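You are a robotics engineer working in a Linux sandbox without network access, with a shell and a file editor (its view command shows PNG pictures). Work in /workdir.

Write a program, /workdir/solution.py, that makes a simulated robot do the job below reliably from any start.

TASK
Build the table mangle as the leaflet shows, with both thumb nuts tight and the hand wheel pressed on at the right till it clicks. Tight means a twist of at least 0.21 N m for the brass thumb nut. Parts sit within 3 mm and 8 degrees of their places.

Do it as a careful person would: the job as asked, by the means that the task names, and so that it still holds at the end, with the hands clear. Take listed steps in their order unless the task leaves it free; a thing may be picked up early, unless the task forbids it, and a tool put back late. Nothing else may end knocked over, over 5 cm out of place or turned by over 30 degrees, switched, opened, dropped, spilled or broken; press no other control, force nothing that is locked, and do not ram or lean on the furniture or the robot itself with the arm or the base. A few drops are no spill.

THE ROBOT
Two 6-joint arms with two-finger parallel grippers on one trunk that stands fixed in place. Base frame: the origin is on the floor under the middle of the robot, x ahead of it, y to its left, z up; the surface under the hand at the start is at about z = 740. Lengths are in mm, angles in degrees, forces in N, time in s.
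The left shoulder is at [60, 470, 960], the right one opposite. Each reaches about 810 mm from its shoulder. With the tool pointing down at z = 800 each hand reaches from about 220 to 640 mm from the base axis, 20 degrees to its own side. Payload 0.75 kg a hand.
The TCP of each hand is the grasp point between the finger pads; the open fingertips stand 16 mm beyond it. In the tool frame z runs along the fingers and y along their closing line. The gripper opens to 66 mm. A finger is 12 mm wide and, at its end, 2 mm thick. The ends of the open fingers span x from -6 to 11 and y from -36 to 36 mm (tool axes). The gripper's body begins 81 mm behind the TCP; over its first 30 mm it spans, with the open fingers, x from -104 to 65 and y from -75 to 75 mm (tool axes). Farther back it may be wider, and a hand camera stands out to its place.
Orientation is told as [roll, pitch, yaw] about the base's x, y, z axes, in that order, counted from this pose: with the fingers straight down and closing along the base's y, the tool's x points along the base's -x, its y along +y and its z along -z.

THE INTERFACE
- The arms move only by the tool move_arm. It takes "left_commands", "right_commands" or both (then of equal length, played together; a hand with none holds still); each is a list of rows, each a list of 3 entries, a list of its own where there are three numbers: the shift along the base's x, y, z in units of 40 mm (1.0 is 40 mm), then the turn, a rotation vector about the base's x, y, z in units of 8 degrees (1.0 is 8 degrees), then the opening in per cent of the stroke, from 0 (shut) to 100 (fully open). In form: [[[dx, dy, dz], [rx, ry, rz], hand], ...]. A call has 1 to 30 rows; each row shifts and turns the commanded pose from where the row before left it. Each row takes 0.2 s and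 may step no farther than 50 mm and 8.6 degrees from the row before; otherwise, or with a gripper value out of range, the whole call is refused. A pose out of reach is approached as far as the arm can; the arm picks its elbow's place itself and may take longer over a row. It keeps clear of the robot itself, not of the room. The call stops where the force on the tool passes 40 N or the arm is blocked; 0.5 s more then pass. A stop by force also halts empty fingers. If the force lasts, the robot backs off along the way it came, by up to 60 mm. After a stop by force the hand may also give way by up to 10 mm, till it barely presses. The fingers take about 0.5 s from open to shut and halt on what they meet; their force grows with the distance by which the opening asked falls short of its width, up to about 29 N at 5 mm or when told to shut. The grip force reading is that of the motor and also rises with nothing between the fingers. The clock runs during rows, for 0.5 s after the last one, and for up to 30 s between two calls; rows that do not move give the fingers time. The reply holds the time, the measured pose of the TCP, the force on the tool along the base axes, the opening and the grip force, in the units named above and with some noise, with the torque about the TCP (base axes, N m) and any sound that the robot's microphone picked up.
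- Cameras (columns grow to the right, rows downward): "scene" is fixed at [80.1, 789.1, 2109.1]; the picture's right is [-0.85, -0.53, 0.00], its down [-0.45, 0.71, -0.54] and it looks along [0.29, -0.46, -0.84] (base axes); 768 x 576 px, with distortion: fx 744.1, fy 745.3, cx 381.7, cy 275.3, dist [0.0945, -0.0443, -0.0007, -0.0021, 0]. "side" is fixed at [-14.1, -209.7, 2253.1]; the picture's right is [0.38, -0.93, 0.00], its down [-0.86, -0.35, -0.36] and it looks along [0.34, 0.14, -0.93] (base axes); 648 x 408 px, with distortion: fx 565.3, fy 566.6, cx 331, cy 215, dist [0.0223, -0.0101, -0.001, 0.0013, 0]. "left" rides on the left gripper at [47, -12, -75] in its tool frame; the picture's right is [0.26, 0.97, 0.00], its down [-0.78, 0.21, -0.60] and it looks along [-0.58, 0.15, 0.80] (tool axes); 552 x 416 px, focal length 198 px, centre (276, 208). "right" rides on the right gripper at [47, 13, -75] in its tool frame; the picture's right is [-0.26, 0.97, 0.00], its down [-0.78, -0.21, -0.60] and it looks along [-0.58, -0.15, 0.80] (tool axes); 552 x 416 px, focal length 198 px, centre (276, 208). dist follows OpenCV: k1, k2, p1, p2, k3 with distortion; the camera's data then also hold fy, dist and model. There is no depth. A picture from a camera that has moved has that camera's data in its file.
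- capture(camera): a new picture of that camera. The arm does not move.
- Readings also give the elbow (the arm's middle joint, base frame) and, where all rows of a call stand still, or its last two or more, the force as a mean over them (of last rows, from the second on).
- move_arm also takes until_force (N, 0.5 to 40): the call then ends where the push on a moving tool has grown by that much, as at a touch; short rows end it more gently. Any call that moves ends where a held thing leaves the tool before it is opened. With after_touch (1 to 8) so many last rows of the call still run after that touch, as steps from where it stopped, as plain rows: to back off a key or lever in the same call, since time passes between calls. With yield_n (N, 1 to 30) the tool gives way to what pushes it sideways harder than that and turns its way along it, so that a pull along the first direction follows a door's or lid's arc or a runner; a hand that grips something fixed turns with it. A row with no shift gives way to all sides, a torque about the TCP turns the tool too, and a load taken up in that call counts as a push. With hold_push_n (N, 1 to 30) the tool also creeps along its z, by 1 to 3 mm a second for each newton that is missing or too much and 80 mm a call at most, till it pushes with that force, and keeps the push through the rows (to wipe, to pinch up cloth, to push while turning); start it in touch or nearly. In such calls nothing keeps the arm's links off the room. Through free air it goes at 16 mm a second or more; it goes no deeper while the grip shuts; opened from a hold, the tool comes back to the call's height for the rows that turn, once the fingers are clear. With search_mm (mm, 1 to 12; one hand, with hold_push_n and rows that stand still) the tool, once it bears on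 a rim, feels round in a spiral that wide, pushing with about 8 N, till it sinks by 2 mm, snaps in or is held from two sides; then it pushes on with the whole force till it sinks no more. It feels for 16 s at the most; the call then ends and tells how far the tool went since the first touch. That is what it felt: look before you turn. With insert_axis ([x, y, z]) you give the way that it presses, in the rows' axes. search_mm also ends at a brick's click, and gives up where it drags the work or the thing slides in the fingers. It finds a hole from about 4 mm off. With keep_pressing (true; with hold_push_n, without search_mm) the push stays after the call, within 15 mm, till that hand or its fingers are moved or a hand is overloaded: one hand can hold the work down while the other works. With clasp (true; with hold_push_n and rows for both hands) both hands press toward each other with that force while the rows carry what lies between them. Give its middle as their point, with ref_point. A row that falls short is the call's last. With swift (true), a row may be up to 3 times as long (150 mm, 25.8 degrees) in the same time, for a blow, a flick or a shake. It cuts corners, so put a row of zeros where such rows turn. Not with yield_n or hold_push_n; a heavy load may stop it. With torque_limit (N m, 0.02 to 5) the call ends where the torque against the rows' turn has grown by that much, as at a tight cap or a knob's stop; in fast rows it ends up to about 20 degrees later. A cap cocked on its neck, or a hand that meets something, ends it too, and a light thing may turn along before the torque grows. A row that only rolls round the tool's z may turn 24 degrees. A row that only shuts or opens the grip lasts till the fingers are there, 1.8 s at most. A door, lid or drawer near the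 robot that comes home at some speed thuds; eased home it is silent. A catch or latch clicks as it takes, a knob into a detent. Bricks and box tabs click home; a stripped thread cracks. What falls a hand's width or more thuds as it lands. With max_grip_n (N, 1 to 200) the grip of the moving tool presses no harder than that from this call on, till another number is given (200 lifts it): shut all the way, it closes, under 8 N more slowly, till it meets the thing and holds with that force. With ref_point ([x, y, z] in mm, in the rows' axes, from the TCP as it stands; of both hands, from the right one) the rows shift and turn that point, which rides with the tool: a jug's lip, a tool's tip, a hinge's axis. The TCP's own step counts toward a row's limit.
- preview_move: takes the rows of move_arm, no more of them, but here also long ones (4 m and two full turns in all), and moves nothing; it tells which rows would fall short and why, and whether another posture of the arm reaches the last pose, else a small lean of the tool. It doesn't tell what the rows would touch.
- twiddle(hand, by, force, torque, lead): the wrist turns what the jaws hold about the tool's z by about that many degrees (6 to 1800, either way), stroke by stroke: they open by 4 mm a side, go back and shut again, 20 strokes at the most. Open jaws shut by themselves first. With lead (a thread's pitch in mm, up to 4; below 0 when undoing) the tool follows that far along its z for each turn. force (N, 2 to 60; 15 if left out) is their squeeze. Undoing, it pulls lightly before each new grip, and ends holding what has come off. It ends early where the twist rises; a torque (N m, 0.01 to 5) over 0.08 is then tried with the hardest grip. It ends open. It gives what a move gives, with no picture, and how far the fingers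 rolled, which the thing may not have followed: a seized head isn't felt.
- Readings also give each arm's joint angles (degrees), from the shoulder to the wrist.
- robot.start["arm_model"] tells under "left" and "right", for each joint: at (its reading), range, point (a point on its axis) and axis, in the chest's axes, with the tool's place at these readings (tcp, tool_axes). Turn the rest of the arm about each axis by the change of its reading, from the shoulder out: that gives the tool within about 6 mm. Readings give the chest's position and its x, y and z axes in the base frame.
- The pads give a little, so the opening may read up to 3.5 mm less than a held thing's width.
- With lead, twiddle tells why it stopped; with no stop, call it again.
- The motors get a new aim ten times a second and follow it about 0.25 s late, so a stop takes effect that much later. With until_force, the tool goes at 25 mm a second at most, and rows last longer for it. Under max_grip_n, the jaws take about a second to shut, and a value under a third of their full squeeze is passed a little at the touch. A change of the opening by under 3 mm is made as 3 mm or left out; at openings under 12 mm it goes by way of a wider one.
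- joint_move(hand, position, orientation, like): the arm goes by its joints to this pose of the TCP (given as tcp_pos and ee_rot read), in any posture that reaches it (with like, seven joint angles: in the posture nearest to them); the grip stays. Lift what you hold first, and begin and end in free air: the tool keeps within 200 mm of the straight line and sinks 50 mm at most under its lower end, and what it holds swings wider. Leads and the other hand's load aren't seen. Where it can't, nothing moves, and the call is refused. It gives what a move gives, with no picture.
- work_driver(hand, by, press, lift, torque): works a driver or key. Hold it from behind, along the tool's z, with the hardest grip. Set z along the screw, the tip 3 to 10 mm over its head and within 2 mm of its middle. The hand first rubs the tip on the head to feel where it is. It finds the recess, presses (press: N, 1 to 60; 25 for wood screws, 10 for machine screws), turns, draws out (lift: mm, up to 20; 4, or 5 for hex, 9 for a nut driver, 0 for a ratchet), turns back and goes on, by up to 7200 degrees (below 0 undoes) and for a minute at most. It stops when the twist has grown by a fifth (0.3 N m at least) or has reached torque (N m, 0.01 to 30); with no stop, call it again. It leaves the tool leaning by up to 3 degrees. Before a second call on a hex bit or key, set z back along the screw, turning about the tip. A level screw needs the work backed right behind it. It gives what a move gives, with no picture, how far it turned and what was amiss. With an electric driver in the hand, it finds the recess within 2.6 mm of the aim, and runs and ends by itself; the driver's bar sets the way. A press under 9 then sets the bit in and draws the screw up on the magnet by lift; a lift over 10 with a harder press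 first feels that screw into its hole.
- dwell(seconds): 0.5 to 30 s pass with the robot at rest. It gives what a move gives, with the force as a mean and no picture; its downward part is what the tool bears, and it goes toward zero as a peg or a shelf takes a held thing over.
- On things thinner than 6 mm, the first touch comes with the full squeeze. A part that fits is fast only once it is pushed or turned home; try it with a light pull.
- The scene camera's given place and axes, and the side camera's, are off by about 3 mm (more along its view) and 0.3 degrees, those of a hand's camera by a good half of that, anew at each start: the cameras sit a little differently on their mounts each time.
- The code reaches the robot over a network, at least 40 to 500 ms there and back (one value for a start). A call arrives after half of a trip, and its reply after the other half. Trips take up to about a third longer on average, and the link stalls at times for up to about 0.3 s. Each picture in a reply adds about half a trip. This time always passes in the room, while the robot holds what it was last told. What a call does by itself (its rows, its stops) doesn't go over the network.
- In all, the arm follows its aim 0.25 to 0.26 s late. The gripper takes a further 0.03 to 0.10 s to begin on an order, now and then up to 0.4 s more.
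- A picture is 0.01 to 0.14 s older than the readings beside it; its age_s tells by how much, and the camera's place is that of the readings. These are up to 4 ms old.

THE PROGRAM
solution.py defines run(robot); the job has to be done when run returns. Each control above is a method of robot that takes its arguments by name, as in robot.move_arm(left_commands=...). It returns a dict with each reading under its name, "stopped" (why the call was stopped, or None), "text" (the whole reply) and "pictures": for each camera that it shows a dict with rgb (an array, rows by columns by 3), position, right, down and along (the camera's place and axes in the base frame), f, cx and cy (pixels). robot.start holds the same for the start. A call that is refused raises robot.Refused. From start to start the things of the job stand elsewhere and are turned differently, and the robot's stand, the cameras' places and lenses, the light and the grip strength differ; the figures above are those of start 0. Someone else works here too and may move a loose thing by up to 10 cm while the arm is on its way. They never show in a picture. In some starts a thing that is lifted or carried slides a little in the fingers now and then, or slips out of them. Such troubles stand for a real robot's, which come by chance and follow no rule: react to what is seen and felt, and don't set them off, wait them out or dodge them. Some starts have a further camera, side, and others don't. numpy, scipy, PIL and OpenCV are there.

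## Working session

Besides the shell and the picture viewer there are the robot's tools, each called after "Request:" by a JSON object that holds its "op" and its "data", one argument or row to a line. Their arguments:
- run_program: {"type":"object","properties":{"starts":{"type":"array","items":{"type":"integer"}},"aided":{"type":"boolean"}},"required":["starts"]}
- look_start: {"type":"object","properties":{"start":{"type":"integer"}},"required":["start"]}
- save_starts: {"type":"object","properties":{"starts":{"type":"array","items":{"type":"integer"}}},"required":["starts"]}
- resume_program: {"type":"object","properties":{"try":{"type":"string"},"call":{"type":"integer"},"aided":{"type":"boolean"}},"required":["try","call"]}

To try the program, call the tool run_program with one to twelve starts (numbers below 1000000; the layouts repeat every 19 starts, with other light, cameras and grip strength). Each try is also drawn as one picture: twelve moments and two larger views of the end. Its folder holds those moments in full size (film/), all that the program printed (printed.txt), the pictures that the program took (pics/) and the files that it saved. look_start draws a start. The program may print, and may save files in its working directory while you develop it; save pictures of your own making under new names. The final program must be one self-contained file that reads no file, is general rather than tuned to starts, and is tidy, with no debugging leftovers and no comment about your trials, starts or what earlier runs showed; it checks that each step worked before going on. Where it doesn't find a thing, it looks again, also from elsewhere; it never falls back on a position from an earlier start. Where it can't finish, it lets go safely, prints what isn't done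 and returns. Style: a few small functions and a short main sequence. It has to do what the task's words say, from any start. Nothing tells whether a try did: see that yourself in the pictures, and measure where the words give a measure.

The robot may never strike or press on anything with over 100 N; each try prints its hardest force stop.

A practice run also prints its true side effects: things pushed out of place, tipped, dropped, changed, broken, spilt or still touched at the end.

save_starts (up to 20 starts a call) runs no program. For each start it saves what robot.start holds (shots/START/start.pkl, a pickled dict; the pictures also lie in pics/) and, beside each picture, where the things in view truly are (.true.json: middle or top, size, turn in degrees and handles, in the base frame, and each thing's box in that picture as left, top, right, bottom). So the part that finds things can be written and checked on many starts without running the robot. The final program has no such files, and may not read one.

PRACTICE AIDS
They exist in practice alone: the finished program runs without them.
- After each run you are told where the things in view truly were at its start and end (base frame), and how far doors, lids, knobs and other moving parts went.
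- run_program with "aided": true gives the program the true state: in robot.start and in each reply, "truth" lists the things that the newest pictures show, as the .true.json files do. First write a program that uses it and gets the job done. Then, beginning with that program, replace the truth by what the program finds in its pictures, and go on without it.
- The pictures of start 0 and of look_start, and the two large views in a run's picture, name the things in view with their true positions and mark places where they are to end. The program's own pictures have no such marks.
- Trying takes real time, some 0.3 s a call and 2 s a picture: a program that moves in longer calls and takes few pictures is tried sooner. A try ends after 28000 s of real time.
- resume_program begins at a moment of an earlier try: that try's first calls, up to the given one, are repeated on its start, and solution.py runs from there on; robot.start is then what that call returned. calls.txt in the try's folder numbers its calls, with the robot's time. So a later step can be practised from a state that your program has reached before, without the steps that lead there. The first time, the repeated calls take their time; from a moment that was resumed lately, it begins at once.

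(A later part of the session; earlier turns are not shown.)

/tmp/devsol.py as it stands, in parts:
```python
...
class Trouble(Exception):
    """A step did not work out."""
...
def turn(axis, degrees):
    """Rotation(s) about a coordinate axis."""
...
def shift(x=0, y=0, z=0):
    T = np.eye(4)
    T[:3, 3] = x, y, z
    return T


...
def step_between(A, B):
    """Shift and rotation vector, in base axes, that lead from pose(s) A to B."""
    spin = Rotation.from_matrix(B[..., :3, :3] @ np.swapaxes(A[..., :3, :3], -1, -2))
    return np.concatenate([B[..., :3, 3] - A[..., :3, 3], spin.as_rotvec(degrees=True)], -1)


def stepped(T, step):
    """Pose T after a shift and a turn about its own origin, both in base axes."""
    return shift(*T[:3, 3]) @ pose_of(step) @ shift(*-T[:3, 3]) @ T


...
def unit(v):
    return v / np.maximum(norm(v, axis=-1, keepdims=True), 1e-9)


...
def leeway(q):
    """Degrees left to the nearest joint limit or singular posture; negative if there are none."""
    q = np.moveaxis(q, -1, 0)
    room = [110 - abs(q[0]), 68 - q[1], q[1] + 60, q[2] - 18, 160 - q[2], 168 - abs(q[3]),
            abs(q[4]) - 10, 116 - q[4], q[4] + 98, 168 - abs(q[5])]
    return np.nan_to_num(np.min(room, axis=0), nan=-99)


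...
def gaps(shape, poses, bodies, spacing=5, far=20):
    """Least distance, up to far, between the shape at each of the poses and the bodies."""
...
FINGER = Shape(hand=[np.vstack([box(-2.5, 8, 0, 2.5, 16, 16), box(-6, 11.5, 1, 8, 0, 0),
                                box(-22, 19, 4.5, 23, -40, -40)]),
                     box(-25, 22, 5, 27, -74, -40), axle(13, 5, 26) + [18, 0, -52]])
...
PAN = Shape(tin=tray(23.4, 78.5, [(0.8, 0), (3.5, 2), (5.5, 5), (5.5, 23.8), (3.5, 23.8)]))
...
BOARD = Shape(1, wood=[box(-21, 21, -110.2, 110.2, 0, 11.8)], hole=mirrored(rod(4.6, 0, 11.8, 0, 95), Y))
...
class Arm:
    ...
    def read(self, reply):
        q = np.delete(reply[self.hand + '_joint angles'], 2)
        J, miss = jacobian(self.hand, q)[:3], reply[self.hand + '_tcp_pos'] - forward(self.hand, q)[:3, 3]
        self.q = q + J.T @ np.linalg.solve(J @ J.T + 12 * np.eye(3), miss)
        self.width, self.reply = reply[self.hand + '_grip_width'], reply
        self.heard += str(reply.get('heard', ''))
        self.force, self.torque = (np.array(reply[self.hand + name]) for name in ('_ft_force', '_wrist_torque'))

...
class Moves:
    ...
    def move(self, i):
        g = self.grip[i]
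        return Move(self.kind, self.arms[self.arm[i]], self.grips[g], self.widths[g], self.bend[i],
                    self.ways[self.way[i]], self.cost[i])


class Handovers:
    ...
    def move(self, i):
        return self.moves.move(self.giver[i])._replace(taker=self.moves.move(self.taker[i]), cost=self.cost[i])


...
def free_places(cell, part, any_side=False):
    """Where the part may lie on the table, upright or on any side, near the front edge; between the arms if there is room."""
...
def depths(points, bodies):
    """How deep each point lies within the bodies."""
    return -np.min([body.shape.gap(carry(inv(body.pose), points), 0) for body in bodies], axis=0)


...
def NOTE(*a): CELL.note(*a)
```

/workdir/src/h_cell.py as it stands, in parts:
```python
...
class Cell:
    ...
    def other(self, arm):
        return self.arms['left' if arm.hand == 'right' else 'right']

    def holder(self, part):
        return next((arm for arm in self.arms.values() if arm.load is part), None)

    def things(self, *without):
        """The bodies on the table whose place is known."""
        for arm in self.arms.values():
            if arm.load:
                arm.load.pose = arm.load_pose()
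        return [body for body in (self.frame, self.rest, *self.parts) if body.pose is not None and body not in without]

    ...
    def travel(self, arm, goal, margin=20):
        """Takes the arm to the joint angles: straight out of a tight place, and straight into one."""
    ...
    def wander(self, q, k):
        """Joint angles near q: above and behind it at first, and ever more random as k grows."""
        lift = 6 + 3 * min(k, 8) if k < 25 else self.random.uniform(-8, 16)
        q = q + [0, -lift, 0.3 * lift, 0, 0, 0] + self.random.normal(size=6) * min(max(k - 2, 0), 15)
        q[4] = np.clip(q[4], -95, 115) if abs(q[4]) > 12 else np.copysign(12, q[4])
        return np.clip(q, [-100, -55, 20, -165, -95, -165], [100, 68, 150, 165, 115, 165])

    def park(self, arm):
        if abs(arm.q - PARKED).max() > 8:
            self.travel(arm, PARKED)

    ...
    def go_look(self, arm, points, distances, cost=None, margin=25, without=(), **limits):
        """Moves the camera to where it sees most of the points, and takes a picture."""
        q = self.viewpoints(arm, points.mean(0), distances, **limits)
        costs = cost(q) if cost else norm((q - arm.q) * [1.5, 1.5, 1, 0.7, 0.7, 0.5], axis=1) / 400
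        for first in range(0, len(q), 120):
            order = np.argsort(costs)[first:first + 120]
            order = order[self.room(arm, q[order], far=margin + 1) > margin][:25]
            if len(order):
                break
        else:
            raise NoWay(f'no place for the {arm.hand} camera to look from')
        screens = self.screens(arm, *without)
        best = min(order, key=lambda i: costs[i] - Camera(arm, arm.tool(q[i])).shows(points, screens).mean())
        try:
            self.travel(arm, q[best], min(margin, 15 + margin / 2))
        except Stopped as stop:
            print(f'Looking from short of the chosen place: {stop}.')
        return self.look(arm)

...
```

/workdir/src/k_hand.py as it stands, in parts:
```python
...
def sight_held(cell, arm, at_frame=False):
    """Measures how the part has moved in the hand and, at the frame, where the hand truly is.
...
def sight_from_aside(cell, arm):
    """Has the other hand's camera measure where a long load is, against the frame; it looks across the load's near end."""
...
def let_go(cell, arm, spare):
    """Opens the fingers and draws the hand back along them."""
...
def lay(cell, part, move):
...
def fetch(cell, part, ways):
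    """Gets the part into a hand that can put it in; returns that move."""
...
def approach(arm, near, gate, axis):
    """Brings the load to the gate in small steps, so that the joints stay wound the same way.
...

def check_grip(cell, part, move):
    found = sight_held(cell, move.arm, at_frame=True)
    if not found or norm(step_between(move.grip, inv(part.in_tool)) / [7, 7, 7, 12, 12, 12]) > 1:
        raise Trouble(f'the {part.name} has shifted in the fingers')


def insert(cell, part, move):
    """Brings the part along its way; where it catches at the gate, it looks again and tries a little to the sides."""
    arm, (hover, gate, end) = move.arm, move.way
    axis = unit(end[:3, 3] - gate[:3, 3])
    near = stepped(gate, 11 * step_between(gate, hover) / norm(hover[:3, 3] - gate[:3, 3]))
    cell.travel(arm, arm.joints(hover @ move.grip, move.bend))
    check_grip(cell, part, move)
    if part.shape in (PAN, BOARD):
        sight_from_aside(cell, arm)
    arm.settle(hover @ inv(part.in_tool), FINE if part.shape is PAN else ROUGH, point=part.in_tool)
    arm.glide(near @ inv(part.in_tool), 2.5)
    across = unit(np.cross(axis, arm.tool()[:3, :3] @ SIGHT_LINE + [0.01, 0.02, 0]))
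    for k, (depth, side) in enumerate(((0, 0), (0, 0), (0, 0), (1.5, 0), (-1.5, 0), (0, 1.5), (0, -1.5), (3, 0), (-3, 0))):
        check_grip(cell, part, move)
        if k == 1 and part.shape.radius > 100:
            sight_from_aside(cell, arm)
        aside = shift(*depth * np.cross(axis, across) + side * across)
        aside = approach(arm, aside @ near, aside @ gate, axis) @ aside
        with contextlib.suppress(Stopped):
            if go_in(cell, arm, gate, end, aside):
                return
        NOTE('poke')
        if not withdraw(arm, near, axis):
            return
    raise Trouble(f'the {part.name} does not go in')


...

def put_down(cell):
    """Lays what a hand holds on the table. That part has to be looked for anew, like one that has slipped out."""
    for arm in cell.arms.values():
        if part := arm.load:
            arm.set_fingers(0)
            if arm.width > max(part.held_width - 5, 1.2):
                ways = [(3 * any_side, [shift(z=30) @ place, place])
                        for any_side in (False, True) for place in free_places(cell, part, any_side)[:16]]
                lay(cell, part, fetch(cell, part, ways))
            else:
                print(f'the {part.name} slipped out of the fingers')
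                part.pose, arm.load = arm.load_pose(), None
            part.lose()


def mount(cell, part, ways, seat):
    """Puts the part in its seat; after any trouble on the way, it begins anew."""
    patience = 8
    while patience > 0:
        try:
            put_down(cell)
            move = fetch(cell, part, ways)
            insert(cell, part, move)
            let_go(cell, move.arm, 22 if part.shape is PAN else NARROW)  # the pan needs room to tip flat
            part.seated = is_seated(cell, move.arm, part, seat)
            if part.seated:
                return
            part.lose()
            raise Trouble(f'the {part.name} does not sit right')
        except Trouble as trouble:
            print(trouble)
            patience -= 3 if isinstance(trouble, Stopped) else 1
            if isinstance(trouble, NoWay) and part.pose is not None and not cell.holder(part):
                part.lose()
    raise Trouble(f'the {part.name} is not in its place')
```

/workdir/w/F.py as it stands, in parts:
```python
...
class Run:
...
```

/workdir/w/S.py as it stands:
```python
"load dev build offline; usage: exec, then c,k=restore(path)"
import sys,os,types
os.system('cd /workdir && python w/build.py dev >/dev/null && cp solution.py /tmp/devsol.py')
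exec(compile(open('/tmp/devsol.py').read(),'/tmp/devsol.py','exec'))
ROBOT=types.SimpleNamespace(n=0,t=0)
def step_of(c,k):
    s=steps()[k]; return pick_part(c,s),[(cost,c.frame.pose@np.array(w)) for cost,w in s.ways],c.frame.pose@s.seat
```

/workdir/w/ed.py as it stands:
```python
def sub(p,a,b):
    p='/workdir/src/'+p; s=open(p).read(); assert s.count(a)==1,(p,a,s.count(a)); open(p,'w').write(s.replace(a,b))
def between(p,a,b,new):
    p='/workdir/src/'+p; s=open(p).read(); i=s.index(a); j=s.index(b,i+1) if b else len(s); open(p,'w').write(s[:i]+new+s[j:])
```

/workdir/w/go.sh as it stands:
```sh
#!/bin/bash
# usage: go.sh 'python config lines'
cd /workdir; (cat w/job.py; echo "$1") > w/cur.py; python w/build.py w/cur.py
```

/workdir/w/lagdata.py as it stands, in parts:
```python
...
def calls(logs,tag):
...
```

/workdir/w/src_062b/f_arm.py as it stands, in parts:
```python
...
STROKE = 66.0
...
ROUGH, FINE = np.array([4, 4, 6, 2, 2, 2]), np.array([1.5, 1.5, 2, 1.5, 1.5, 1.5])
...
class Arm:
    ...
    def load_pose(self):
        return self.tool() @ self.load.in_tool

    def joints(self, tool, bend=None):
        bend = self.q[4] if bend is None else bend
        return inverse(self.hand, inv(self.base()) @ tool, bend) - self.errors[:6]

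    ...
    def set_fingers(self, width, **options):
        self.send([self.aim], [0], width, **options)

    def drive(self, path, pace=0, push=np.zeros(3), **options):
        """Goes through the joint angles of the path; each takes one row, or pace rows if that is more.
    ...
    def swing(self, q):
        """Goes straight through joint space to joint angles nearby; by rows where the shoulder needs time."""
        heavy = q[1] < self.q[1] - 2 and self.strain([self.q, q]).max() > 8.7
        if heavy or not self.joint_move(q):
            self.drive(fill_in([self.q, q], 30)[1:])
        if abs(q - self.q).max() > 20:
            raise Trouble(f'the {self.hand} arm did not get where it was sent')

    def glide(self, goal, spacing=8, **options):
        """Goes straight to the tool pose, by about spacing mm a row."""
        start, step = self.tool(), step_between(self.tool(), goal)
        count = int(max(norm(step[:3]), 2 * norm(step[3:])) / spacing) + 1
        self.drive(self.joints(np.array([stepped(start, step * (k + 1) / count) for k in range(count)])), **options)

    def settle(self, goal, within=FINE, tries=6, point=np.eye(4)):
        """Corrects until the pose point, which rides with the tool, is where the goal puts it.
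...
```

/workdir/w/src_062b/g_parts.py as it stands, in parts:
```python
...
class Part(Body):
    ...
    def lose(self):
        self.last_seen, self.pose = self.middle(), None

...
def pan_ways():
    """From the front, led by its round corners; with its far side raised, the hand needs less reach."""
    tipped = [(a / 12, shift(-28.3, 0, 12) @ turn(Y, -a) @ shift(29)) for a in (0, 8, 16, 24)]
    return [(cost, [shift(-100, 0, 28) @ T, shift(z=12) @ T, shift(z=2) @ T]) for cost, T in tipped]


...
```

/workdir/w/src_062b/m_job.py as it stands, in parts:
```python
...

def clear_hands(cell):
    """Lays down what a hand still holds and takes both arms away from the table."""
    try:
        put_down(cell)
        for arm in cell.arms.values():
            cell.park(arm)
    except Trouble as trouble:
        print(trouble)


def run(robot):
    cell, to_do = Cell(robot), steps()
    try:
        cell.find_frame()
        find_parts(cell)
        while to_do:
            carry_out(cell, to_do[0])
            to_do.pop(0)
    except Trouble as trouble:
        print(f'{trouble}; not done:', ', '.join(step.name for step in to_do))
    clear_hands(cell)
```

View /workdir/runs/063_start129/sheet_0bb.jpg

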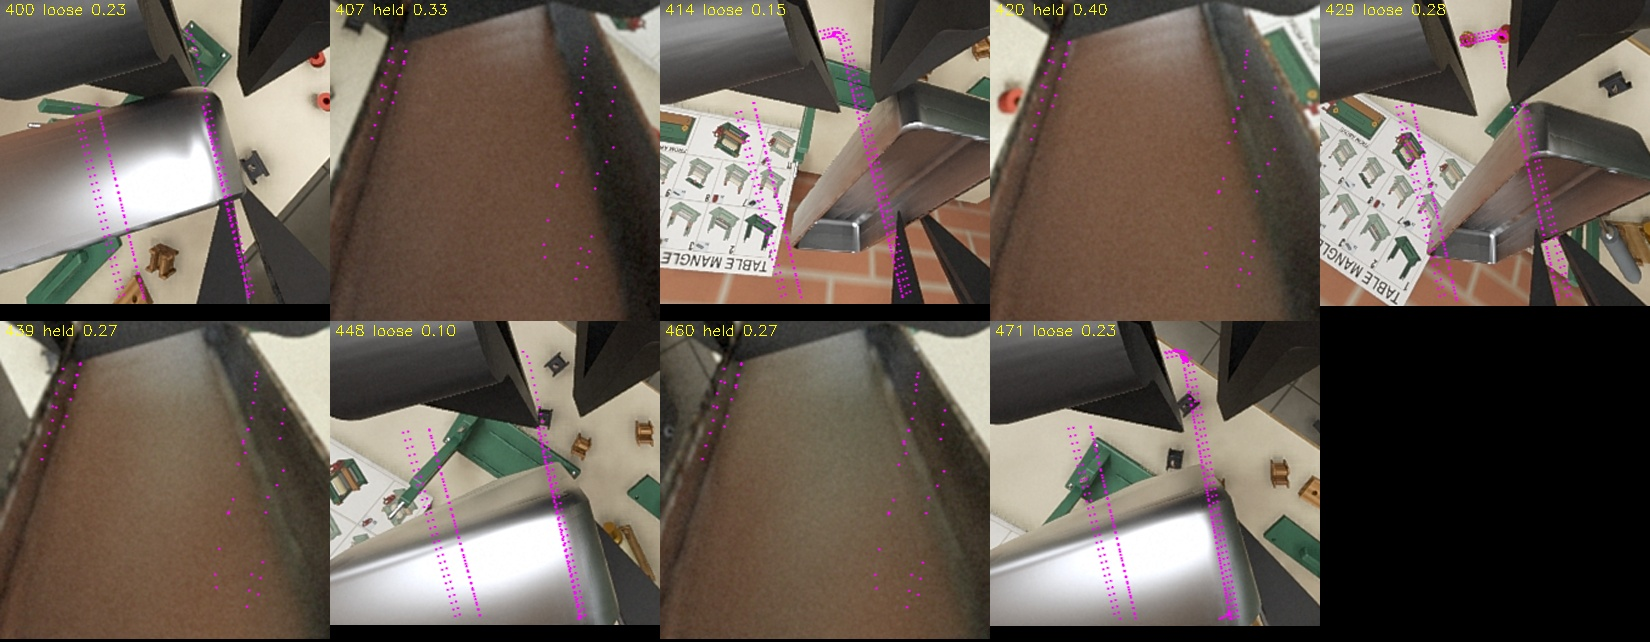

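```bash
cd /workdir && grep -n "^class Fit" -A110 src/e_vision.py
```

```text
155:class Fit:
156-    """Moves a body so that its edges meet those in the views.
157-
158-    doubt tells how far it may be off in shift and turn, along the axes of the pose pivot."""
159-
160-    def __init__(self, body, views, others, doubt, pivot, reaches=(3, 2, 2), step=np.zeros(6)):
161-        self.pivot, self.step = pivot, step
162-        self.body = Body(body.shape, pivot @ pose_of(step) @ inv(pivot) @ body.pose)
163-        self.prior = self.weight = np.diag(1 / np.maximum(doubt, 1e-3) ** 2)
164-        self.expected, self.score = 0, 0
165-        for reach in reaches:
166-            matches = [m for m in (self.match(view, others, reach) for view in views) if m]
167-            for _ in range(3):
168-                self.improve(matches, reach)
169-                self.body.pose = self.pivot @ pose_of(self.step) @ inv(self.pivot) @ body.pose
170-            self.expected = sum(m[4] for m in matches)
171-            self.met = sum((abs(self.misses(*m[:4])) < reach / 2).sum() for m in matches)
172-            self.score = self.met / (self.expected + 10)
173-        self.pose = self.body.pose
174-
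175-    def match(self, view, others, reach):
176-        points, pixels, normals, inner = outline(view, self.body, others, reach)
177-        if len(points) > 5:
178-            offset, found = find_edges(view, pixels, normals, inner, reach)
179-            return view, points[found], normals[found], (pixels + offset[:, None] * normals)[found], len(points)
180-
181-    def misses(self, view, points, normals, targets):
182-        return ((targets - view.pixels(carry(self.body.pose, points))) * normals).sum(1)
183-
184-    def improve(self, matches, reach):
185-        """One robust Gauss-Newton step."""
186-        self.weight, pull = self.prior.copy(), -self.prior @ self.step
187-        for view, points, normals, targets, count in matches:
188-            miss, world = self.misses(view, points, normals, targets), carry(self.body.pose, points)
189-            local = carry(inv(view.pose), world)
190-            slope = np.c_[normals, -(normals * local[:, :2]).sum(1) / local[:, 2]] * view.focal / local[:, 2:]
191-            slope = slope @ view.pose[:3, :3].T @ self.pivot[:3, :3]
192-            J = np.c_[slope, np.radians(np.cross(carry(inv(self.pivot), world) - self.step[:3], slope))]
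193-            w = 1 / (1 + (miss / (0.3 * reach)) ** 2) / (0.3 * reach) ** 2 / max(1, count / 40)
194-            self.weight += J.T @ (J * w[:, None])
195-            pull += J.T @ (miss * w)
196-        self.step = self.step + np.linalg.solve(self.weight, pull)
197-
198-
199-def best_fit(body, views, others, doubt, pivot, reaches=(3, 3, 2, 2)):
200-    """Like Fit, but begun from the most promising of many trial steps."""
201-    random, starts = np.random.default_rng(0), [np.zeros(6)]
202-    outlines = [(view, *outline(view, body, others, 3)) for view in views]
203-    outlines = [(view, *(a[::len(a) // 120 + 1] for a in arrays)) for view, *arrays in outlines if len(arrays[0]) > 5]
204-
205-    def merit(steps):
206-        poses, total = pivot @ pose_of(steps) @ inv(pivot) @ body.pose, -0.004 * ((steps / doubt) ** 2).sum(1)
207-        for view, points, _, normals, inner in outlines:
208-            within, beyond = (view.pixels(carry(poses, points)) + s * normals for s in (-1.8, 1.8))
209-            fit = np.tanh(norm(np.sqrt(sample(view.rgb, within)) - np.sqrt(sample(view.rgb, beyond)), axis=2) / 2)
210-            for colour in set(inner) & set(COLOURS):
211-                a, b = (sample(view.share(colour), pixels[:, inner == colour]) for pixels in (within, beyond))
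212-                fit[:, inner == colour] += 0.7 * (a - b) + 0.3 * a
213-            total += fit.mean(1) / len(outlines)
214-        return total
215-
216-    steps = random.normal(size=(1500, 6)) * doubt
217-    steps = steps[np.argsort(-merit(steps))[:25]]
218-    for scale in (0.25, 0.1):
219-        trials = steps[:, None] + random.normal(size=(len(steps), 40, 6)) * doubt * scale
220-        merits = merit(trials.reshape(-1, 6)).reshape(len(steps), -1)
221-        steps = trials[np.arange(len(steps)), merits.argmax(1)][np.argsort(-merits.max(1))]
222-    for step in steps:
223-        if len(starts) < 4 and all(norm((step - start) / doubt) > 0.8 for start in starts[1:]):
224-            starts.append(step)
225-    fits = [Fit(body, views, others, doubt, pivot, reaches, step) for step in starts]
226-    return max(fits, key=lambda fit: fit.score + 0.5 * merit(fit.step[None])[0])
227-
228-
229-def cautious_fit(body, views, others, usual, wide, pivot, reaches=(3, 2, 2)):
230-    """A fit within the usual doubt, unless one within the wide doubt is clearly better."""
231-    near, far = Fit(body, views, others, usual, pivot, reaches), best_fit(body, views, others, wide, pivot, reaches)
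232-    return far if far.score > 1.15 * near.score and far.met > 1.15 * near.met + 6 else near
233-
234-
235-def cover(body, view, doubt, random):
236-    """The camera's pose, up to far off the view's, at which the body's outline encloses its colour best."""
237-    colour, steps = body.shape.colours[0], np.zeros((1, 6))
238-    points, _, normals, inner = outline(view, body, [], 3)
239-    chosen = random.permutation(np.flatnonzero(inner == colour))[:200]
240-    if len(chosen) < 20:
241-        return view.pose
242-    points, normals = carry(inv(view.pose) @ body.pose, points[chosen]), normals[chosen]
243-    for scale, blur, keep in ((1, 5, 100), (0.3, 3.5, 40), (0.15, 2.5, 15), (0.07, 1.5, 1)):
244-        steps = steps[random.integers(len(steps), size=3000)] + random.normal(size=(3000, 6)) * doubt * scale
245-        share, pixels = cv2.GaussianBlur(view.share(colour), (0, 0), blur), view.pixels(carry(view.pose @ pose_of(steps), points))
246-        merit = (sample(share, pixels - blur * normals) - sample(share, pixels + blur * normals)).mean(1)
247-        steps = steps[np.argsort(0.002 * ((steps / doubt) ** 2).sum(1) - merit)[:keep]]
248-    return view.pose @ inv(pose_of(steps[0]))
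249-
250-
251-def evidence(body, view, others):
252-    """How many more of the body's edges and colours the view shows than chance would."""
253-    _, pixels, normals, inner = outline(view, body, others, 2)
254-    if not len(pixels):
255-        return 0
256-    offset, found = find_edges(view, pixels, normals, inner, 2)
257-    shares = [sample(view.share(colour), (pixels - 1.2 * normals)[None, inner == colour])
258-              for colour in set(inner) & set(COLOURS)]
259-    return (found & (abs(offset) < 1.3)).sum() - 0.35 * len(pixels) + sum((share - 0.5).sum() for share in shares)
260-
261-
262-def plan_view(shape, rest):
263-    """Points on top of the resting shape that have its main colour, and points around it."""
264-    body, corners = Body(shape, rest), carry(rest, shape.corners)
265-    low, high = corners.min(0), corners.max(0)
```

```bash
cd /workdir && for r in 124 135; do grep -v '^ *$' runs/063_start$r/printed.txt | grep -B4 -A1 'did not get where' | cut -c1-200; done; grep -c 'did not get where' runs/06[01]*/printed.txt | grep -v ':0'; grep -c REFUSED runs/063*/printed.txt | tr '\n' ' '; cat src/b_kin.py
```

```text
[130 220s] loose drip pan left 0.46 121 [ 0.4 -0.3 -0.1 -0.1 -0.3  0.6] sd [0.6 0.5 0.3 0.3 0.5 0.2]
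[131 221s] settle [ 0.9 -0.3 -1.  -0.6 -0.5 -0.1]
[132 222s] width 2.2 2.0 33.3 [ 1.4 -0.2 -0.9 -0.3 -0.3  0.1]
[133 222s] held drip pan left 0.49 59 [-0.   0.4  0.   0.5 -0.1  0.1] sd [0.2 0.2 0.2 0.3 0.3 0.2]
the right arm did not get where it was sent
[141 240s] pass:l c2.0 w2 t18 az-41^ L41 z293 >pass:r c1.0 w2 t54 az44^ L20 z293
[1146 2022s] EVENT snap None
[1146 2022s] press 30.0 27.4 [ 1.6 26.9  1.2] [-22.6 -32.2  -1.3] snap
[1151 2028s] frame  right 0.64 64 [-0.3 -0.1 -0.2 -0.  -0.1  0. ] sd [0.6 0.7 0.7 0.2 0.1 0.2]
[1151 2028s] seat hand wheel right 0.63 161 [ 0.9 -0.2  0.5  1.9 -3.   1.6] sd [0.3 1.4 0.6 1.8 0.8 1.3]
the right arm did not get where it was sent
[1153 2034s] ALL DONE
runs/063_start124/printed.txt:3 runs/063_start125/printed.txt:4 runs/063_start126/printed.txt:0 runs/063_start127/printed.txt:0 runs/063_start128/printed.txt:1 runs/063_start129/printed.txt:4 runs/063_start130/printed.txt:1 runs/063_start131/printed.txt:6 runs/063_start132/printed.txt:1 runs/063_start133/printed.txt:5 runs/063_start134/printed.txt:0 runs/063_start135/printed.txt:0 # ---------------------------------------------------------------- kinematics

SIDE = {'left': -1, 'right': 1}
UPPER_ARM, FOREARM, HAND_LENGTH = (60, 0, 300), 300, 199.7


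def shoulder(hand):
    return np.array([60, -470 * SIDE[hand], 960.0])


def links(hand, q):
    """Poses of upper arm, forearm, wrist and tool for joint angles q."""
    s, q = SIDE[hand], np.moveaxis(np.asarray(q, float), -1, 0)
    upper = shift(*shoulder(hand)) @ turn(Z, s * q[0]) @ turn(Y, q[1])
    fore = upper @ shift(*UPPER_ARM) @ turn(Y, q[2])
    wrist = fore @ shift(z=FOREARM) @ turn(Z, s * q[3]) @ turn(Y, q[4])
    return upper, fore, wrist, wrist @ turn(Z, s * q[5]) @ shift(z=HAND_LENGTH)


def forward(hand, q):
    return links(hand, q)[3]


def inverse(hand, T, bend):
    """Joint angles for tool pose(s) T, the wrist bent by the sign of bend; NaN if well out of reach."""
    s, a, b = SIDE[hand], norm(UPPER_ARM), FOREARM
    w = T[..., :3, 3] - HAND_LENGTH * T[..., :3, 2] - shoulder(hand)
    span, crook = norm(w, axis=-1), np.arctan2(UPPER_ARM[0], UPPER_ARM[2])
    d = np.where(span < a + b + 4, np.minimum(span, a + b - 0.2), np.nan)
    with np.errstate(invalid='ignore'):
        elbow = np.arccos((d * d - a * a - b * b) / (2 * a * b)) + crook
        lift = np.arccos(w[..., 2] / span) - np.arccos((d * d + a * a - b * b) / (2 * a * d)) - crook
    waist = np.arctan2(w[..., 1], w[..., 0])
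    M = turn(Y, -np.degrees(lift + elbow)) @ turn(Z, -np.degrees(waist)) @ T
    k = np.where(np.asarray(bend) < 0, -1, 1)
    return np.degrees(np.stack([s * waist, lift, elbow,
                                s * np.arctan2(k * M[..., 1, 2], k * M[..., 0, 2]),
                                k * np.arccos(np.clip(M[..., 2, 2], -1, 1)),
                                s * np.arctan2(k * M[..., 2, 1], -k * M[..., 2, 0])], -1))


def jacobian(hand, q):
    """Tool step per degree of each joint (6 x 6)."""
    return step_between(forward(hand, q), forward(hand, q + 0.01 * np.eye(6))).T / 0.01


def stages(a, b):
    """Stops on the way between two rows of joint angles, close enough to leave no doubt of the posture.

    The wrist passes its straight position with the other joints at rest."""
    corners = [a, b]
    if a[4] * b[4] < 0:
        straight, bend = a + (b - a) * a[4] / (a[4] - b[4]), np.eye(6)[4] * 9 * np.sign(a[4])
        corners = [a, straight + bend, straight - bend, b]
    return [q for u, v in itertools.pairwise(corners)
            for q in np.linspace(u, v, int((abs(v - u) / [45, 30, 45, 55, 55, 100]).max()) + 2)[1:]]


def fill_in(stops, spacing):
    """Rows of joint angles along the stops, such that the hand moves by about spacing mm a row."""
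    levers = np.radians([800, 800, 500, 250, 250, 120])
    return np.vstack([stops[0], *[np.linspace(a, b, int(norm((b - a) * levers) / spacing) + 2)[1:]
                                  for a, b in itertools.pairwise(stops)]])


def leeway(q):
    """Degrees left to the nearest joint limit or singular posture; negative if there are none."""
    q = np.moveaxis(q, -1, 0)
    room = [110 - abs(q[0]), 68 - q[1], q[1] + 60, q[2] - 18, 160 - q[2], 168 - abs(q[3]),
            abs(q[4]) - 10, 116 - q[4], q[4] + 98, 168 - abs(q[5])]
    return np.nan_to_num(np.min(room, axis=0), nan=-99)
```

```bash
cd /workdir && cat > w/cl.py <<'E'
"cl.py RUN hand a b: calls"
exec(open('/workdir/w/F.py').read())
import sys
run,h=sys.argv[1:3]; a,b=int(sys.argv[3]),int(sys.argv[4])
R=Run(run)
for n in range(a,min(b,len(R.calls))):
    name,kw,r=R.calls[n]
    if 'left_tcp_pos' not in r or (kw.get('hand')!=h and h+'_commands' not in kw): continue
    print(n,name,len(kw.get(h+'_commands',[])),np.delete(kw['like'],2) if 'like' in kw else '','->',np.delete(r[h+'_joint angles'],2),np.array(r[h+'_tcp_pos']),'w',r[h+'_grip_width'],np.array(r[h+'_ft_force']),'reach' in r['text'],r['t'])
E
python w/cl.py 063_start124 right 120 146; python w/cl.py 063_start135 right 1146 1155; for r in 124 125 131 133; do grep REFUSED runs/063_start$r/printed.txt | cut -c1-150; done;  grep -c REFUSED runs/061*/printed.txt | tr '\n' ' '
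```

```text
134 move_arm 2  -> [  74.3   26.3   99.2 -108.6   43.9  112.2] [341.6  46.4 980.8] w 16.3 [-1.3 -1.3  0.2] False 223.9
135 move_arm 5  -> [  78.    21.   105.7 -106.6   47.5  112.5] [309.4  26.1 992.2] w 16.3 [0.7 2.4 0. ] False 225.5
136 move_arm 2  -> [  80.    19.2  104.6 -102.9   48.3  108.3] [ 296.3   29.7 1010.5] w 16.3 [ 0.1 -0.2 -0.8] False 229.6
137 joint_move 0 [  99.8   24.1  108.2 -104.2   59.2   91.6] -> [ 100.    24.4  108.2 -103.8   58.8   91.7] [136.5  53.9 965.6] w 16.3 [ 0.2 -0.2  0.9] False 230.8
138 joint_move 0 [ 81.2  -3.4 101.6 -50.4  77.7  66.9] -> [ 81.4  -2.1 102.5 -50.7  77.4  67. ] [ 263.4 -132.5 1078.6] w 16.3 [ 0.6  0.4 -1. ] False 232.7
139 joint_move 0 [ 62.7 -29.2  96.    3.4  96.4  42.1] -> [ 62.8 -28.4  96.7   3.1  96.3  42.1] [ 160.6 -250.6 1170.6] w 16.3 [ 0.  -0.3 -1.3] False 234.6
140 joint_move 0 [ 44.2 -55.1  90.6  57.  115.   17.4] -> [-136.6  -46.2   90.3  -65.2  123.3  111.8] [ -49.4 -364.8 1298.6] w 16.3 [-0.2  0.8  0.7] False 239.3
142 joint_move 0 [-102.4  -36.8   85.7  -48.9  117.2   83.7] -> [-102.5  -36.9   86.3  -48.9  117.6   84.1] [ -92.3 -539.6 1282.2] w 16.3 [ 0.8  0.6 -1.9] False 243.2
143 joint_move 0 [-68.2 -27.9  81.8 -32.6 111.4  55.8] -> [-68.4 -28.   82.7 -32.5 111.6  56.1] [  35.8 -680.7 1255.8] w 16.3 [ 0.   1.  -1.1] False 244.7
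144 joint_move 0 [-34.1 -19.   78.  -16.2 105.6  27.8] -> [-34.3 -18.7  78.5 -16.3 106.1  27.8] [ 248.5 -663.5 1227. ] w 16.3 [-1.6  0.9 -2. ] False 246.2
145 joint_move 0 [  0.1 -10.   74.1   0.2  99.7  -0.1] -> [ -0.1  -9.7  74.7   0.  100.2   0.2] [ 391.1 -470.6 1199.6] w 16.3 [-2.3 -0.8 -1.8] False 247.7
1146 move_arm 1  -> [ 26.6  59.4  67.8 -76.2 -46.2   9.3] [586.1 -49.6 824.4] w 23.4 [-22.6 -32.2  -1.3] False 2022.2
1147 move_arm 2  -> [ 26.2  59.9  66.5 -79.  -47.   11.1] [586.5 -51.4 822.6] w 23.4 [-12.3   1.7  11.4] False 2023.8
1148 move_arm 1  -> [ 25.9  60.2  65.2 -81.7 -47.5  13.1] [586.5 -51.6 822.6] w 23.5 [-13.6   3.5  12.1] False 2024.8
1149 move_arm 2  -> [ 20.2  61.4  65.2 -82.2 -46.9  12.4] [ 624.2 -109.1  807.3] w 31.5 [-0.9 -0.2  1.2] False 2025.9
1150 move_arm 6  -> [ 10.7  59.3  70.5 -85.4 -49.4  10.4] [ 647.5 -205.   795.9] w 31.5 [ 4.2  0.8 -2.1] False 2027.8
1152 move_arm 2  -> [  4.4  61.   64.6 -92.2 -49.   16.4] [ 685.1 -271.1  797.5] w 31.5 [-3.3  0.1  1.7] False 2030.4
1153 move_arm 16  -> [  1.8  43.6  61.3 -97.5  -8.2  48.8] [ 788.6 -418.2 1004.7] w 31.5 [ 4.   0.5 -3. ] False 2034.4
[1239 1985s] REFUSED joint_move it found no way there; nothing moved [  95.6   18.5    0.   129.5 -135.8  102.  -131.6]
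[1259 2012s] REFUSED joint_move it found no way there; nothing moved [ 61.9  29.5   0.   85.2 -43.8   8.6  24.2]
[1343 2140s] REFUSED joint_move it found no way there; nothing moved [ 24.8  43.    0.   72.6 -45.    8.6 -70.5]
[147 242s] REFUSED joint_move it found no way there; nothing moved [54.6 30.3  0.  82.1 36.3 -9.  98.8]
[626 1050s] REFUSED joint_move it found no way there; nothing moved [48.6 24.4  0.  85.7 71.9 -8.9 -4.8]
[628 1056s] REFUSED joint_move it found no way there; nothing moved [ 40.5  23.9   0.   76.2  27.4  33.2 -72.8]
[1134 2108s] REFUSED joint_move it found no way there; nothing moved [ 54.5  36.6   0.   86.4   2.5 -44.6  82. ]
[591 925s] REFUSED joint_move it found no way there; nothing moved [53.  34.2  0.  84.4 34.5 -9.  27. ]
[594 933s] REFUSED joint_move it found no way there; nothing moved [  52.7   44.6    0.    41.8  -40.5   55.6 -120.1]
[794 1193s] REFUSED joint_move it found no way there; nothing moved [39.1 35.7  0.  74.1 56.6 -9.  -2.7]
[797 1202s] REFUSED joint_move it found no way there; nothing moved [  44.2   50.2    0.    25.5  -11.4   55.4 -164.5]
[908 1579s] REFUSED joint_move it found no way there; nothing moved [  42.2   37.3    0.   106.1  101.3   36.1 -137.9]
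[1086 2030s] REFUSED joint_move it found no way there; nothing moved [ 55.6  31.9   0.   78.1  -0.1 -52.6  83.8]
[204 331s] REFUSED joint_move it found no way there; nothing moved [53.4 33.6  0.  86.3 38.  -9.  38.4]
[207 341s] REFUSED joint_move it found no way there; nothing moved [  54.1   42.9    0.    43.   -41.5   60.1 -114.9]
[813 1219s] REFUSED joint_move it found no way there; nothing moved [ 37.2  42.3   0.   51.   30.4  32.3 -75.8]
[814 1224s] REFUSED joint_move it found no way there; nothing moved [  42.3   49.2    0.    26.5   -5.7   55.6 -162. ]
[1165 2100s] REFUSED joint_move it found no way there; nothing moved [ 50.4  29.5   0.   86.1   7.6 -46.8 -94. ]
runs/061_start112/printed.txt:1 runs/061_start113/printed.txt:1 runs/061_start114/printed.txt:5 runs/061_start115/printed.txt:3 runs/061_start116/printed.txt:0 runs/061_start117/printed.txt:6 runs/061_start118/printed.txt:6 runs/061_start119/printed.txt:3 runs/061_start120/printed.txt:2 runs/061_start121/printed.txt:4 runs/061_start122/printed.txt:4 runs/061_start123/printed.txt:2 
```

```bash
cd /workdir && python - <<'E'
exec(open('/workdir/w/ed.py').read())
sub('f_arm.py',"if abs(q - self.q).max() > 20:","if abs(q - self.q).max() > 40:")
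sub('h_cell.py',"""        q[4] = np.clip(q[4], -95, 115) if abs(q[4]) > 12 else np.copysign(12, q[4])
        return np.clip(q, [-100, -55, 20, -165, -95, -165], [100, 68, 150, 165, 115, 165])""",
"""        q[4] = np.copysign(max(abs(q[4]), 12), q[4])
        return np.clip(q, [-100, max(8 - q[2] / 2, -45), 20, -165, -95, -165], [100, 68, 150, 165, 115, 165])""")
sub('g_parts.py',"[shift(-100, 0, 28) @ T,","[shift(-111, 0, 29) @ T,")
sub('k_hand.py',"""    found = sight_held(cell, move.arm, at_frame=True)
    if not found or""","""    found = move.arm.width < part.held_width + 3.5 and sight_held(cell, move.arm, at_frame=True)
    if not found or""")
sub('k_hand.py','''def insert(cell, part, move):''','''def thread_pan(cell, pan, move, goal):
    """Brings the pan in between the cheeks. A corner that catches pries the fingers apart; then it tries anew, also aside."""
    arm, hover = move.arm, move.way[0]
    axis = unit((goal - hover)[:3, 3])
    mouth = shift(*11 * axis) @ hover
    for side in (0, 0, 2, -2, 4, -4):
        check_grip(cell, pan, move)
        sight_from_aside(cell, arm)
        aside = shift(y=side)
        aside = approach(arm, aside @ hover, aside @ mouth, axis) @ aside
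        for share in np.linspace(0.05, 1, 20):
            arm.drive([arm.joints(aside @ stepped(mouth, share * step_between(mouth, goal)) @ inv(pan.in_tool))])
            NOTE('thread', step_between(stepped(mouth, share * step_between(mouth, goal)), arm.load_pose()), arm.width, arm.force)
            if arm.width > pan.held_width + 1.2:
                break
        else:
            return
        arm.glide(hover @ inv(pan.in_tool))
    raise Trouble(f'the {pan.name} does not go between the cheeks')


def insert(cell, part, move):''')
sub('k_hand.py','''    check_grip(cell, part, move)
    if part.shape in (PAN, BOARD):
        sight_from_aside(cell, arm)
    arm.settle(hover @ inv(part.in_tool), FINE if part.shape is PAN else ROUGH, point=part.in_tool)
    arm.glide(near @ inv(part.in_tool), 2.5)
''','''    if part.shape is PAN:
        thread_pan(cell, part, move, near)
    else:
        check_grip(cell, part, move)
        if part.shape is BOARD:
            sight_from_aside(cell, arm)
        arm.settle(hover @ inv(part.in_tool), ROUGH, point=part.in_tool)
        arm.glide(near @ inv(part.in_tool), 2.5)
''')
between('k_hand.py','def put_down(cell):','def mount(','''def lay_by_touch(cell, arm):
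    """Lowers the load over the emptiest spot in reach till it touches the table, and lets go."""
    tools = cell.table.pose @ [shift(x, y, 25) for x in range(-200, -100, 30) for y in range(-500, 500, 30)] @ turn(Y, 180)
    tools = tools[np.minimum(*(leeway(arm.joints(shift(z=z) @ tools, 1)) for z in (0, 180))) > 3]
    tool = tools[depths(tools[:, :3, 3], cell.things(arm.load)).argmin()]
    cell.park(cell.other(arm))
    cell.travel(arm, arm.joints(shift(z=180) @ tool, 1))
    with contextlib.suppress(Stopped):
        arm.glide(tool, until_force=12)
    let_go(cell, arm, STROKE)


def put_down(cell):
    """Lays what a hand holds on the table. That part has to be looked for anew, like one that has slipped out."""
    for attempt in range(4):
        if not (part := next((arm.load for arm in cell.arms.values() if arm.load), None)):
            return
        arm = cell.holder(part)
        try:
            arm.set_fingers(0)
            if arm.width < max(part.held_width - 5, 1.2):
                print(f'the {part.name} slipped out of the fingers')
                part.pose, arm.load = arm.load_pose(), None
            elif attempt < 2:
                ways = [(3 * any_side, [shift(z=30) @ place, place])
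                        for any_side in (False, True) for place in free_places(cell, part, any_side)[:16]]
                lay(cell, part, fetch(cell, part, ways))
            else:
                lay_by_touch(cell, arm)
            part.lose()
        except Trouble as trouble:
            print(trouble)


''')
between('m_job.py','def clear_hands(cell):','def run(','''def clear_hands(cell):
    """Lays down what a hand still holds and takes both arms away from the table; each gets two tries."""
    put_down(cell)
    for arm in 2 * list(cell.arms.values()):
        try:
            cell.park(arm)
        except Trouble as trouble:
            print(trouble)


''')
sub('h_cell.py',"print(f'Looking from short of the chosen place: {stop}.')","print(stop)")
E
cat src/c_shape.py | sed -n 30,121p
```

```text
        bluntness = (self.face_a * self.face_b).sum(1, keepdims=True)
        self.sharp = bluntness[:, 0] < 0.85
        self.rounding = rounding * (self.sharp & (self.edge_colour != 'hole'))[:, None]
        self.cores = self.points - self.rounding * (self.face_a + self.face_b) / (1 + bluntness)
        self.hulls, names = zip(*[s for s in solids if s[1] != 'hole'])
        self.colours = np.array(names + ('',))
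        planes = [np.unique(hull.equations.round(4), axis=0) for hull in self.hulls]
        self.planes = np.array([np.resize(p, (max(map(len, planes)), 4)) for p in planes])
        self.plane_counts = [len(p) for p in planes]
        self.low = np.array([hull.min_bound for hull in self.hulls])
        self.high = np.array([hull.max_bound for hull in self.hulls])
        self.corners = box(*np.c_[self.low.min(0), self.high.max(0)].ravel())
        self.middle = self.corners.mean(0)
        self.radius = norm(self.corners[0] - self.middle)
        self.skins = {}

    @staticmethod
    def edges_of(hull):
        """Samples along the edges: place, direction and the normals of both faces."""
        normals, spacing = hull.equations[:, :3], np.clip(hull.area ** 0.5 / 25, 2, 4)
        for f, (corners, neighbours) in enumerate(zip(hull.simplices, hull.neighbors)):
            for k, g in enumerate(neighbours):
                if g > f and normals[f] @ normals[g] < 0.9999:
                    a, b = hull.points[np.delete(corners, k)]
                    count = max(1, round(norm(b - a) / spacing))
                    for t in (np.arange(count) + 0.5) / count:
                        yield a + t * (b - a), unit(b - a), normals[f], normals[g]

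    def skin(self, spacing):
        """Points all over the surface."""
        if spacing not in self.skins:
            cloud = [hull.points for hull in self.hulls] + [self.points[self.edge_colour != 'hole']]
            for a, b, c in (hull.points[t] for hull in self.hulls for t in hull.simplices):
                u, v = np.meshgrid(*[np.linspace(0, 1, int(1.5 * norm(e - a) / spacing) + 2) for e in (b, c)])
                cloud.append(a + np.outer(u[u + v <= 1], b - a) + np.outer(v[u + v <= 1], c - a))
            cloud = np.vstack(cloud)
            self.skins[spacing] = cloud[np.unique(cloud // spacing, axis=0, return_index=True)[1]]
        return self.skins[spacing]

    def gap(self, points, far):
        """Distance of the points from the shape, up to far; negative inside."""
        gap = np.full(len(points), float(far))
        near = np.flatnonzero(((points > self.corners[0] - far) & (points < self.corners[-1] + far)).all(1))
        for planes, count, low, high in zip(self.planes, self.plane_counts, self.low, self.high):
            i = near[((points[near] > low - far) & (points[near] < high + far)).all(1)]
            if len(i):
                gap[i] = np.minimum(gap[i], (points[i] @ planes[:count, :3].T + planes[:count, 3]).max(1))
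        return gap

    def cast(self, eye, rays):
        """Where the rays first meet the shape: multiple of the ray, colour and normal."""
        rays = np.where(abs(rays) < 1e-9, 1e-9, rays)
        a, b = (self.low - eye) / rays[:, None], (self.high - eye) / rays[:, None]
        ray, solid = np.nonzero(np.maximum(np.minimum(a, b).max(2), 0) < np.maximum(a, b).min(2))
        planes = self.planes[solid]
        slope = np.einsum('npk,nk->np', planes[..., :3], rays[ray]) + 1e-12
        t = -(planes[..., :3] @ eye + planes[..., 3]) / slope
        entries = np.where(slope < 0, t, -np.inf)
        entry = entries.max(1, initial=-np.inf)
        hit = np.flatnonzero((entry > 0) & (entry < np.where(slope > 0, t, np.inf).min(1, initial=np.inf)))
        hit = hit[np.argsort(-entry[hit])]
        depth, which, normal = np.full(len(rays), np.inf), np.full(len(rays), -1), np.zeros_like(rays)
        depth[ray[hit]], which[ray[hit]] = entry[hit], solid[hit]
        normal[ray[hit]] = planes[hit, entries[hit].argmax(1), :3]
        return depth, self.colours[which], normal


class Body:
    """A shape at a pose."""

    def __init__(self, shape, pose=None):
        self.shape, self.pose = shape, pose

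    def middle(self):
        return carry(self.pose, self.shape.middle[None])[0]

    def cast(self, eye, rays):
        return self.shape.cast(carry(inv(self.pose), eye[None])[0], rays @ self.pose[:3, :3])


def gaps(shape, poses, bodies, spacing=5, far=20):
    """Least distance, up to far, between the shape at each of the poses and the bodies."""
    least = np.full(len(poses), float(far))
    for body in bodies:
        T = inv(body.pose) @ poses
        corners = carry(T, shape.corners)
        near = np.flatnonzero(((corners.max(1) > body.shape.corners[0] - far)
                               & (corners.min(1) < body.shape.corners[-1] + far)).all(1))
        if len(near):
            points = carry(T[near], shape.skin(spacing)).reshape(-1, 3)
            least[near] = np.minimum(least[near], body.shape.gap(points, far).reshape(len(near), -1).min(1))
    return least
```

```bash
cd /workdir && python - <<'E'
exec(open('/workdir/w/ed.py').read())
sub('k_hand.py',"tool = tools[depths(tools[:, :3, 3], cell.things(arm.load)).argmin()]","tool = tools[gaps(FINGER, tools, cell.things(arm.load), 20, 150).argmax()]")
sub('k_hand.py',"""    arm, hover = move.arm, move.way[0]
    axis = unit((goal""","""    arm, hover, width = move.arm, move.way[0], move.arm.width
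    axis = unit((goal""")
sub('k_hand.py',"if arm.width > pan.held_width + 1.2:","if arm.width > width + 1:")
E
w/go.sh "
RESUME='/workdir/runs/063_start129/snap_0.pkl'; LAST=0
_ap=approach; CNT=[0]
def approach(arm,near,gate,axis):
    CNT[0]+=1; lead=_ap(arm,near,gate,axis)
    return shift(y={1:-8,2:8}.get(CNT[0],0))@lead
"
```

```text
2312 lines
```

Request:
{"op": "resume_program", "data": {
  "try": "063_start129",
  "call": 101
}}

```text
start 129: the program ran to its end; ended at 532 s after 300 calls; force stops 0; side effects: none; picture: runs/064_start129/film.png
truly, at the start (base frame, mm): drip pan middle [441.0, -281.0, 752.0], turned -91.0 degrees; wooden bearing middle [436.0, 258.0, 753.0], turned -52.0 degrees; pressure block middle [427.0, 69.0, 754.0], turned -103.0 degrees; rubber buffer middle [459.0, -102.0, 752.0], turned -95.0 degrees; wooden bearing middle [525.0, 191.0, 753.0], turned -79.0 degrees; pressure block middle [521.0, 107.0, 754.0], turned -63.0 degrees; rubber buffer middle [412.0, -63.0, 752.0], turned -97.0 degrees; grey roller middle [740.0, 360.0, 768.0], turned 150.0 degrees; cream roller middle [673.0, 414.0, 768.0], turned -30.0 degrees; top bar middle [535.0, 432.0, 753.0], turned -94.0 degrees; feed board middle [425.0, 422.0, 746.0], turned -86.0 degrees; brass thumb nut middle [574.0, -213.0, 748.0], turned -80.0 degrees; brass thumb nut middle [509.0, -148.0, 748.0], turned -73.0 degrees; hand wheel middle [700.0, -268.0, 757.0], turned -126.0 degrees
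truly, at the end (base frame, mm): drip pan middle [639.0, 101.0, 764.0], turned -90.0 degrees; wooden bearing middle [436.0, 258.0, 753.0], turned -52.0 degrees; pressure block middle [427.0, 69.0, 754.0], turned -103.0 degrees; rubber buffer middle [459.0, -102.0, 752.0], turned -95.0 degrees; wooden bearing middle [520.0, 201.0, 753.0], turned -90.0 degrees; pressure block middle [514.0, 108.0, 755.0], turned -65.0 degrees; rubber buffer middle [412.0, -63.0, 752.0], turned -97.0 degrees; grey roller middle [740.0, 360.0, 768.0], turned 150.0 degrees; cream roller middle [673.0, 414.0, 768.0], turned -30.0 degrees; top bar middle [535.0, 432.0, 753.0], turned -94.0 degrees; feed board middle [425.0, 422.0, 746.0], turned -86.0 degrees; brass thumb nut middle [574.0, -213.0, 748.0], turned -80.0 degrees; brass thumb nut middle [509.0, -148.0, 748.0], turned -73.0 degrees; hand wheel middle [700.0, -268.0, 757.0], turned -126.0 degrees; roller rest middle [710.0, 393.0, 748.0], turned -120.0 degrees
```

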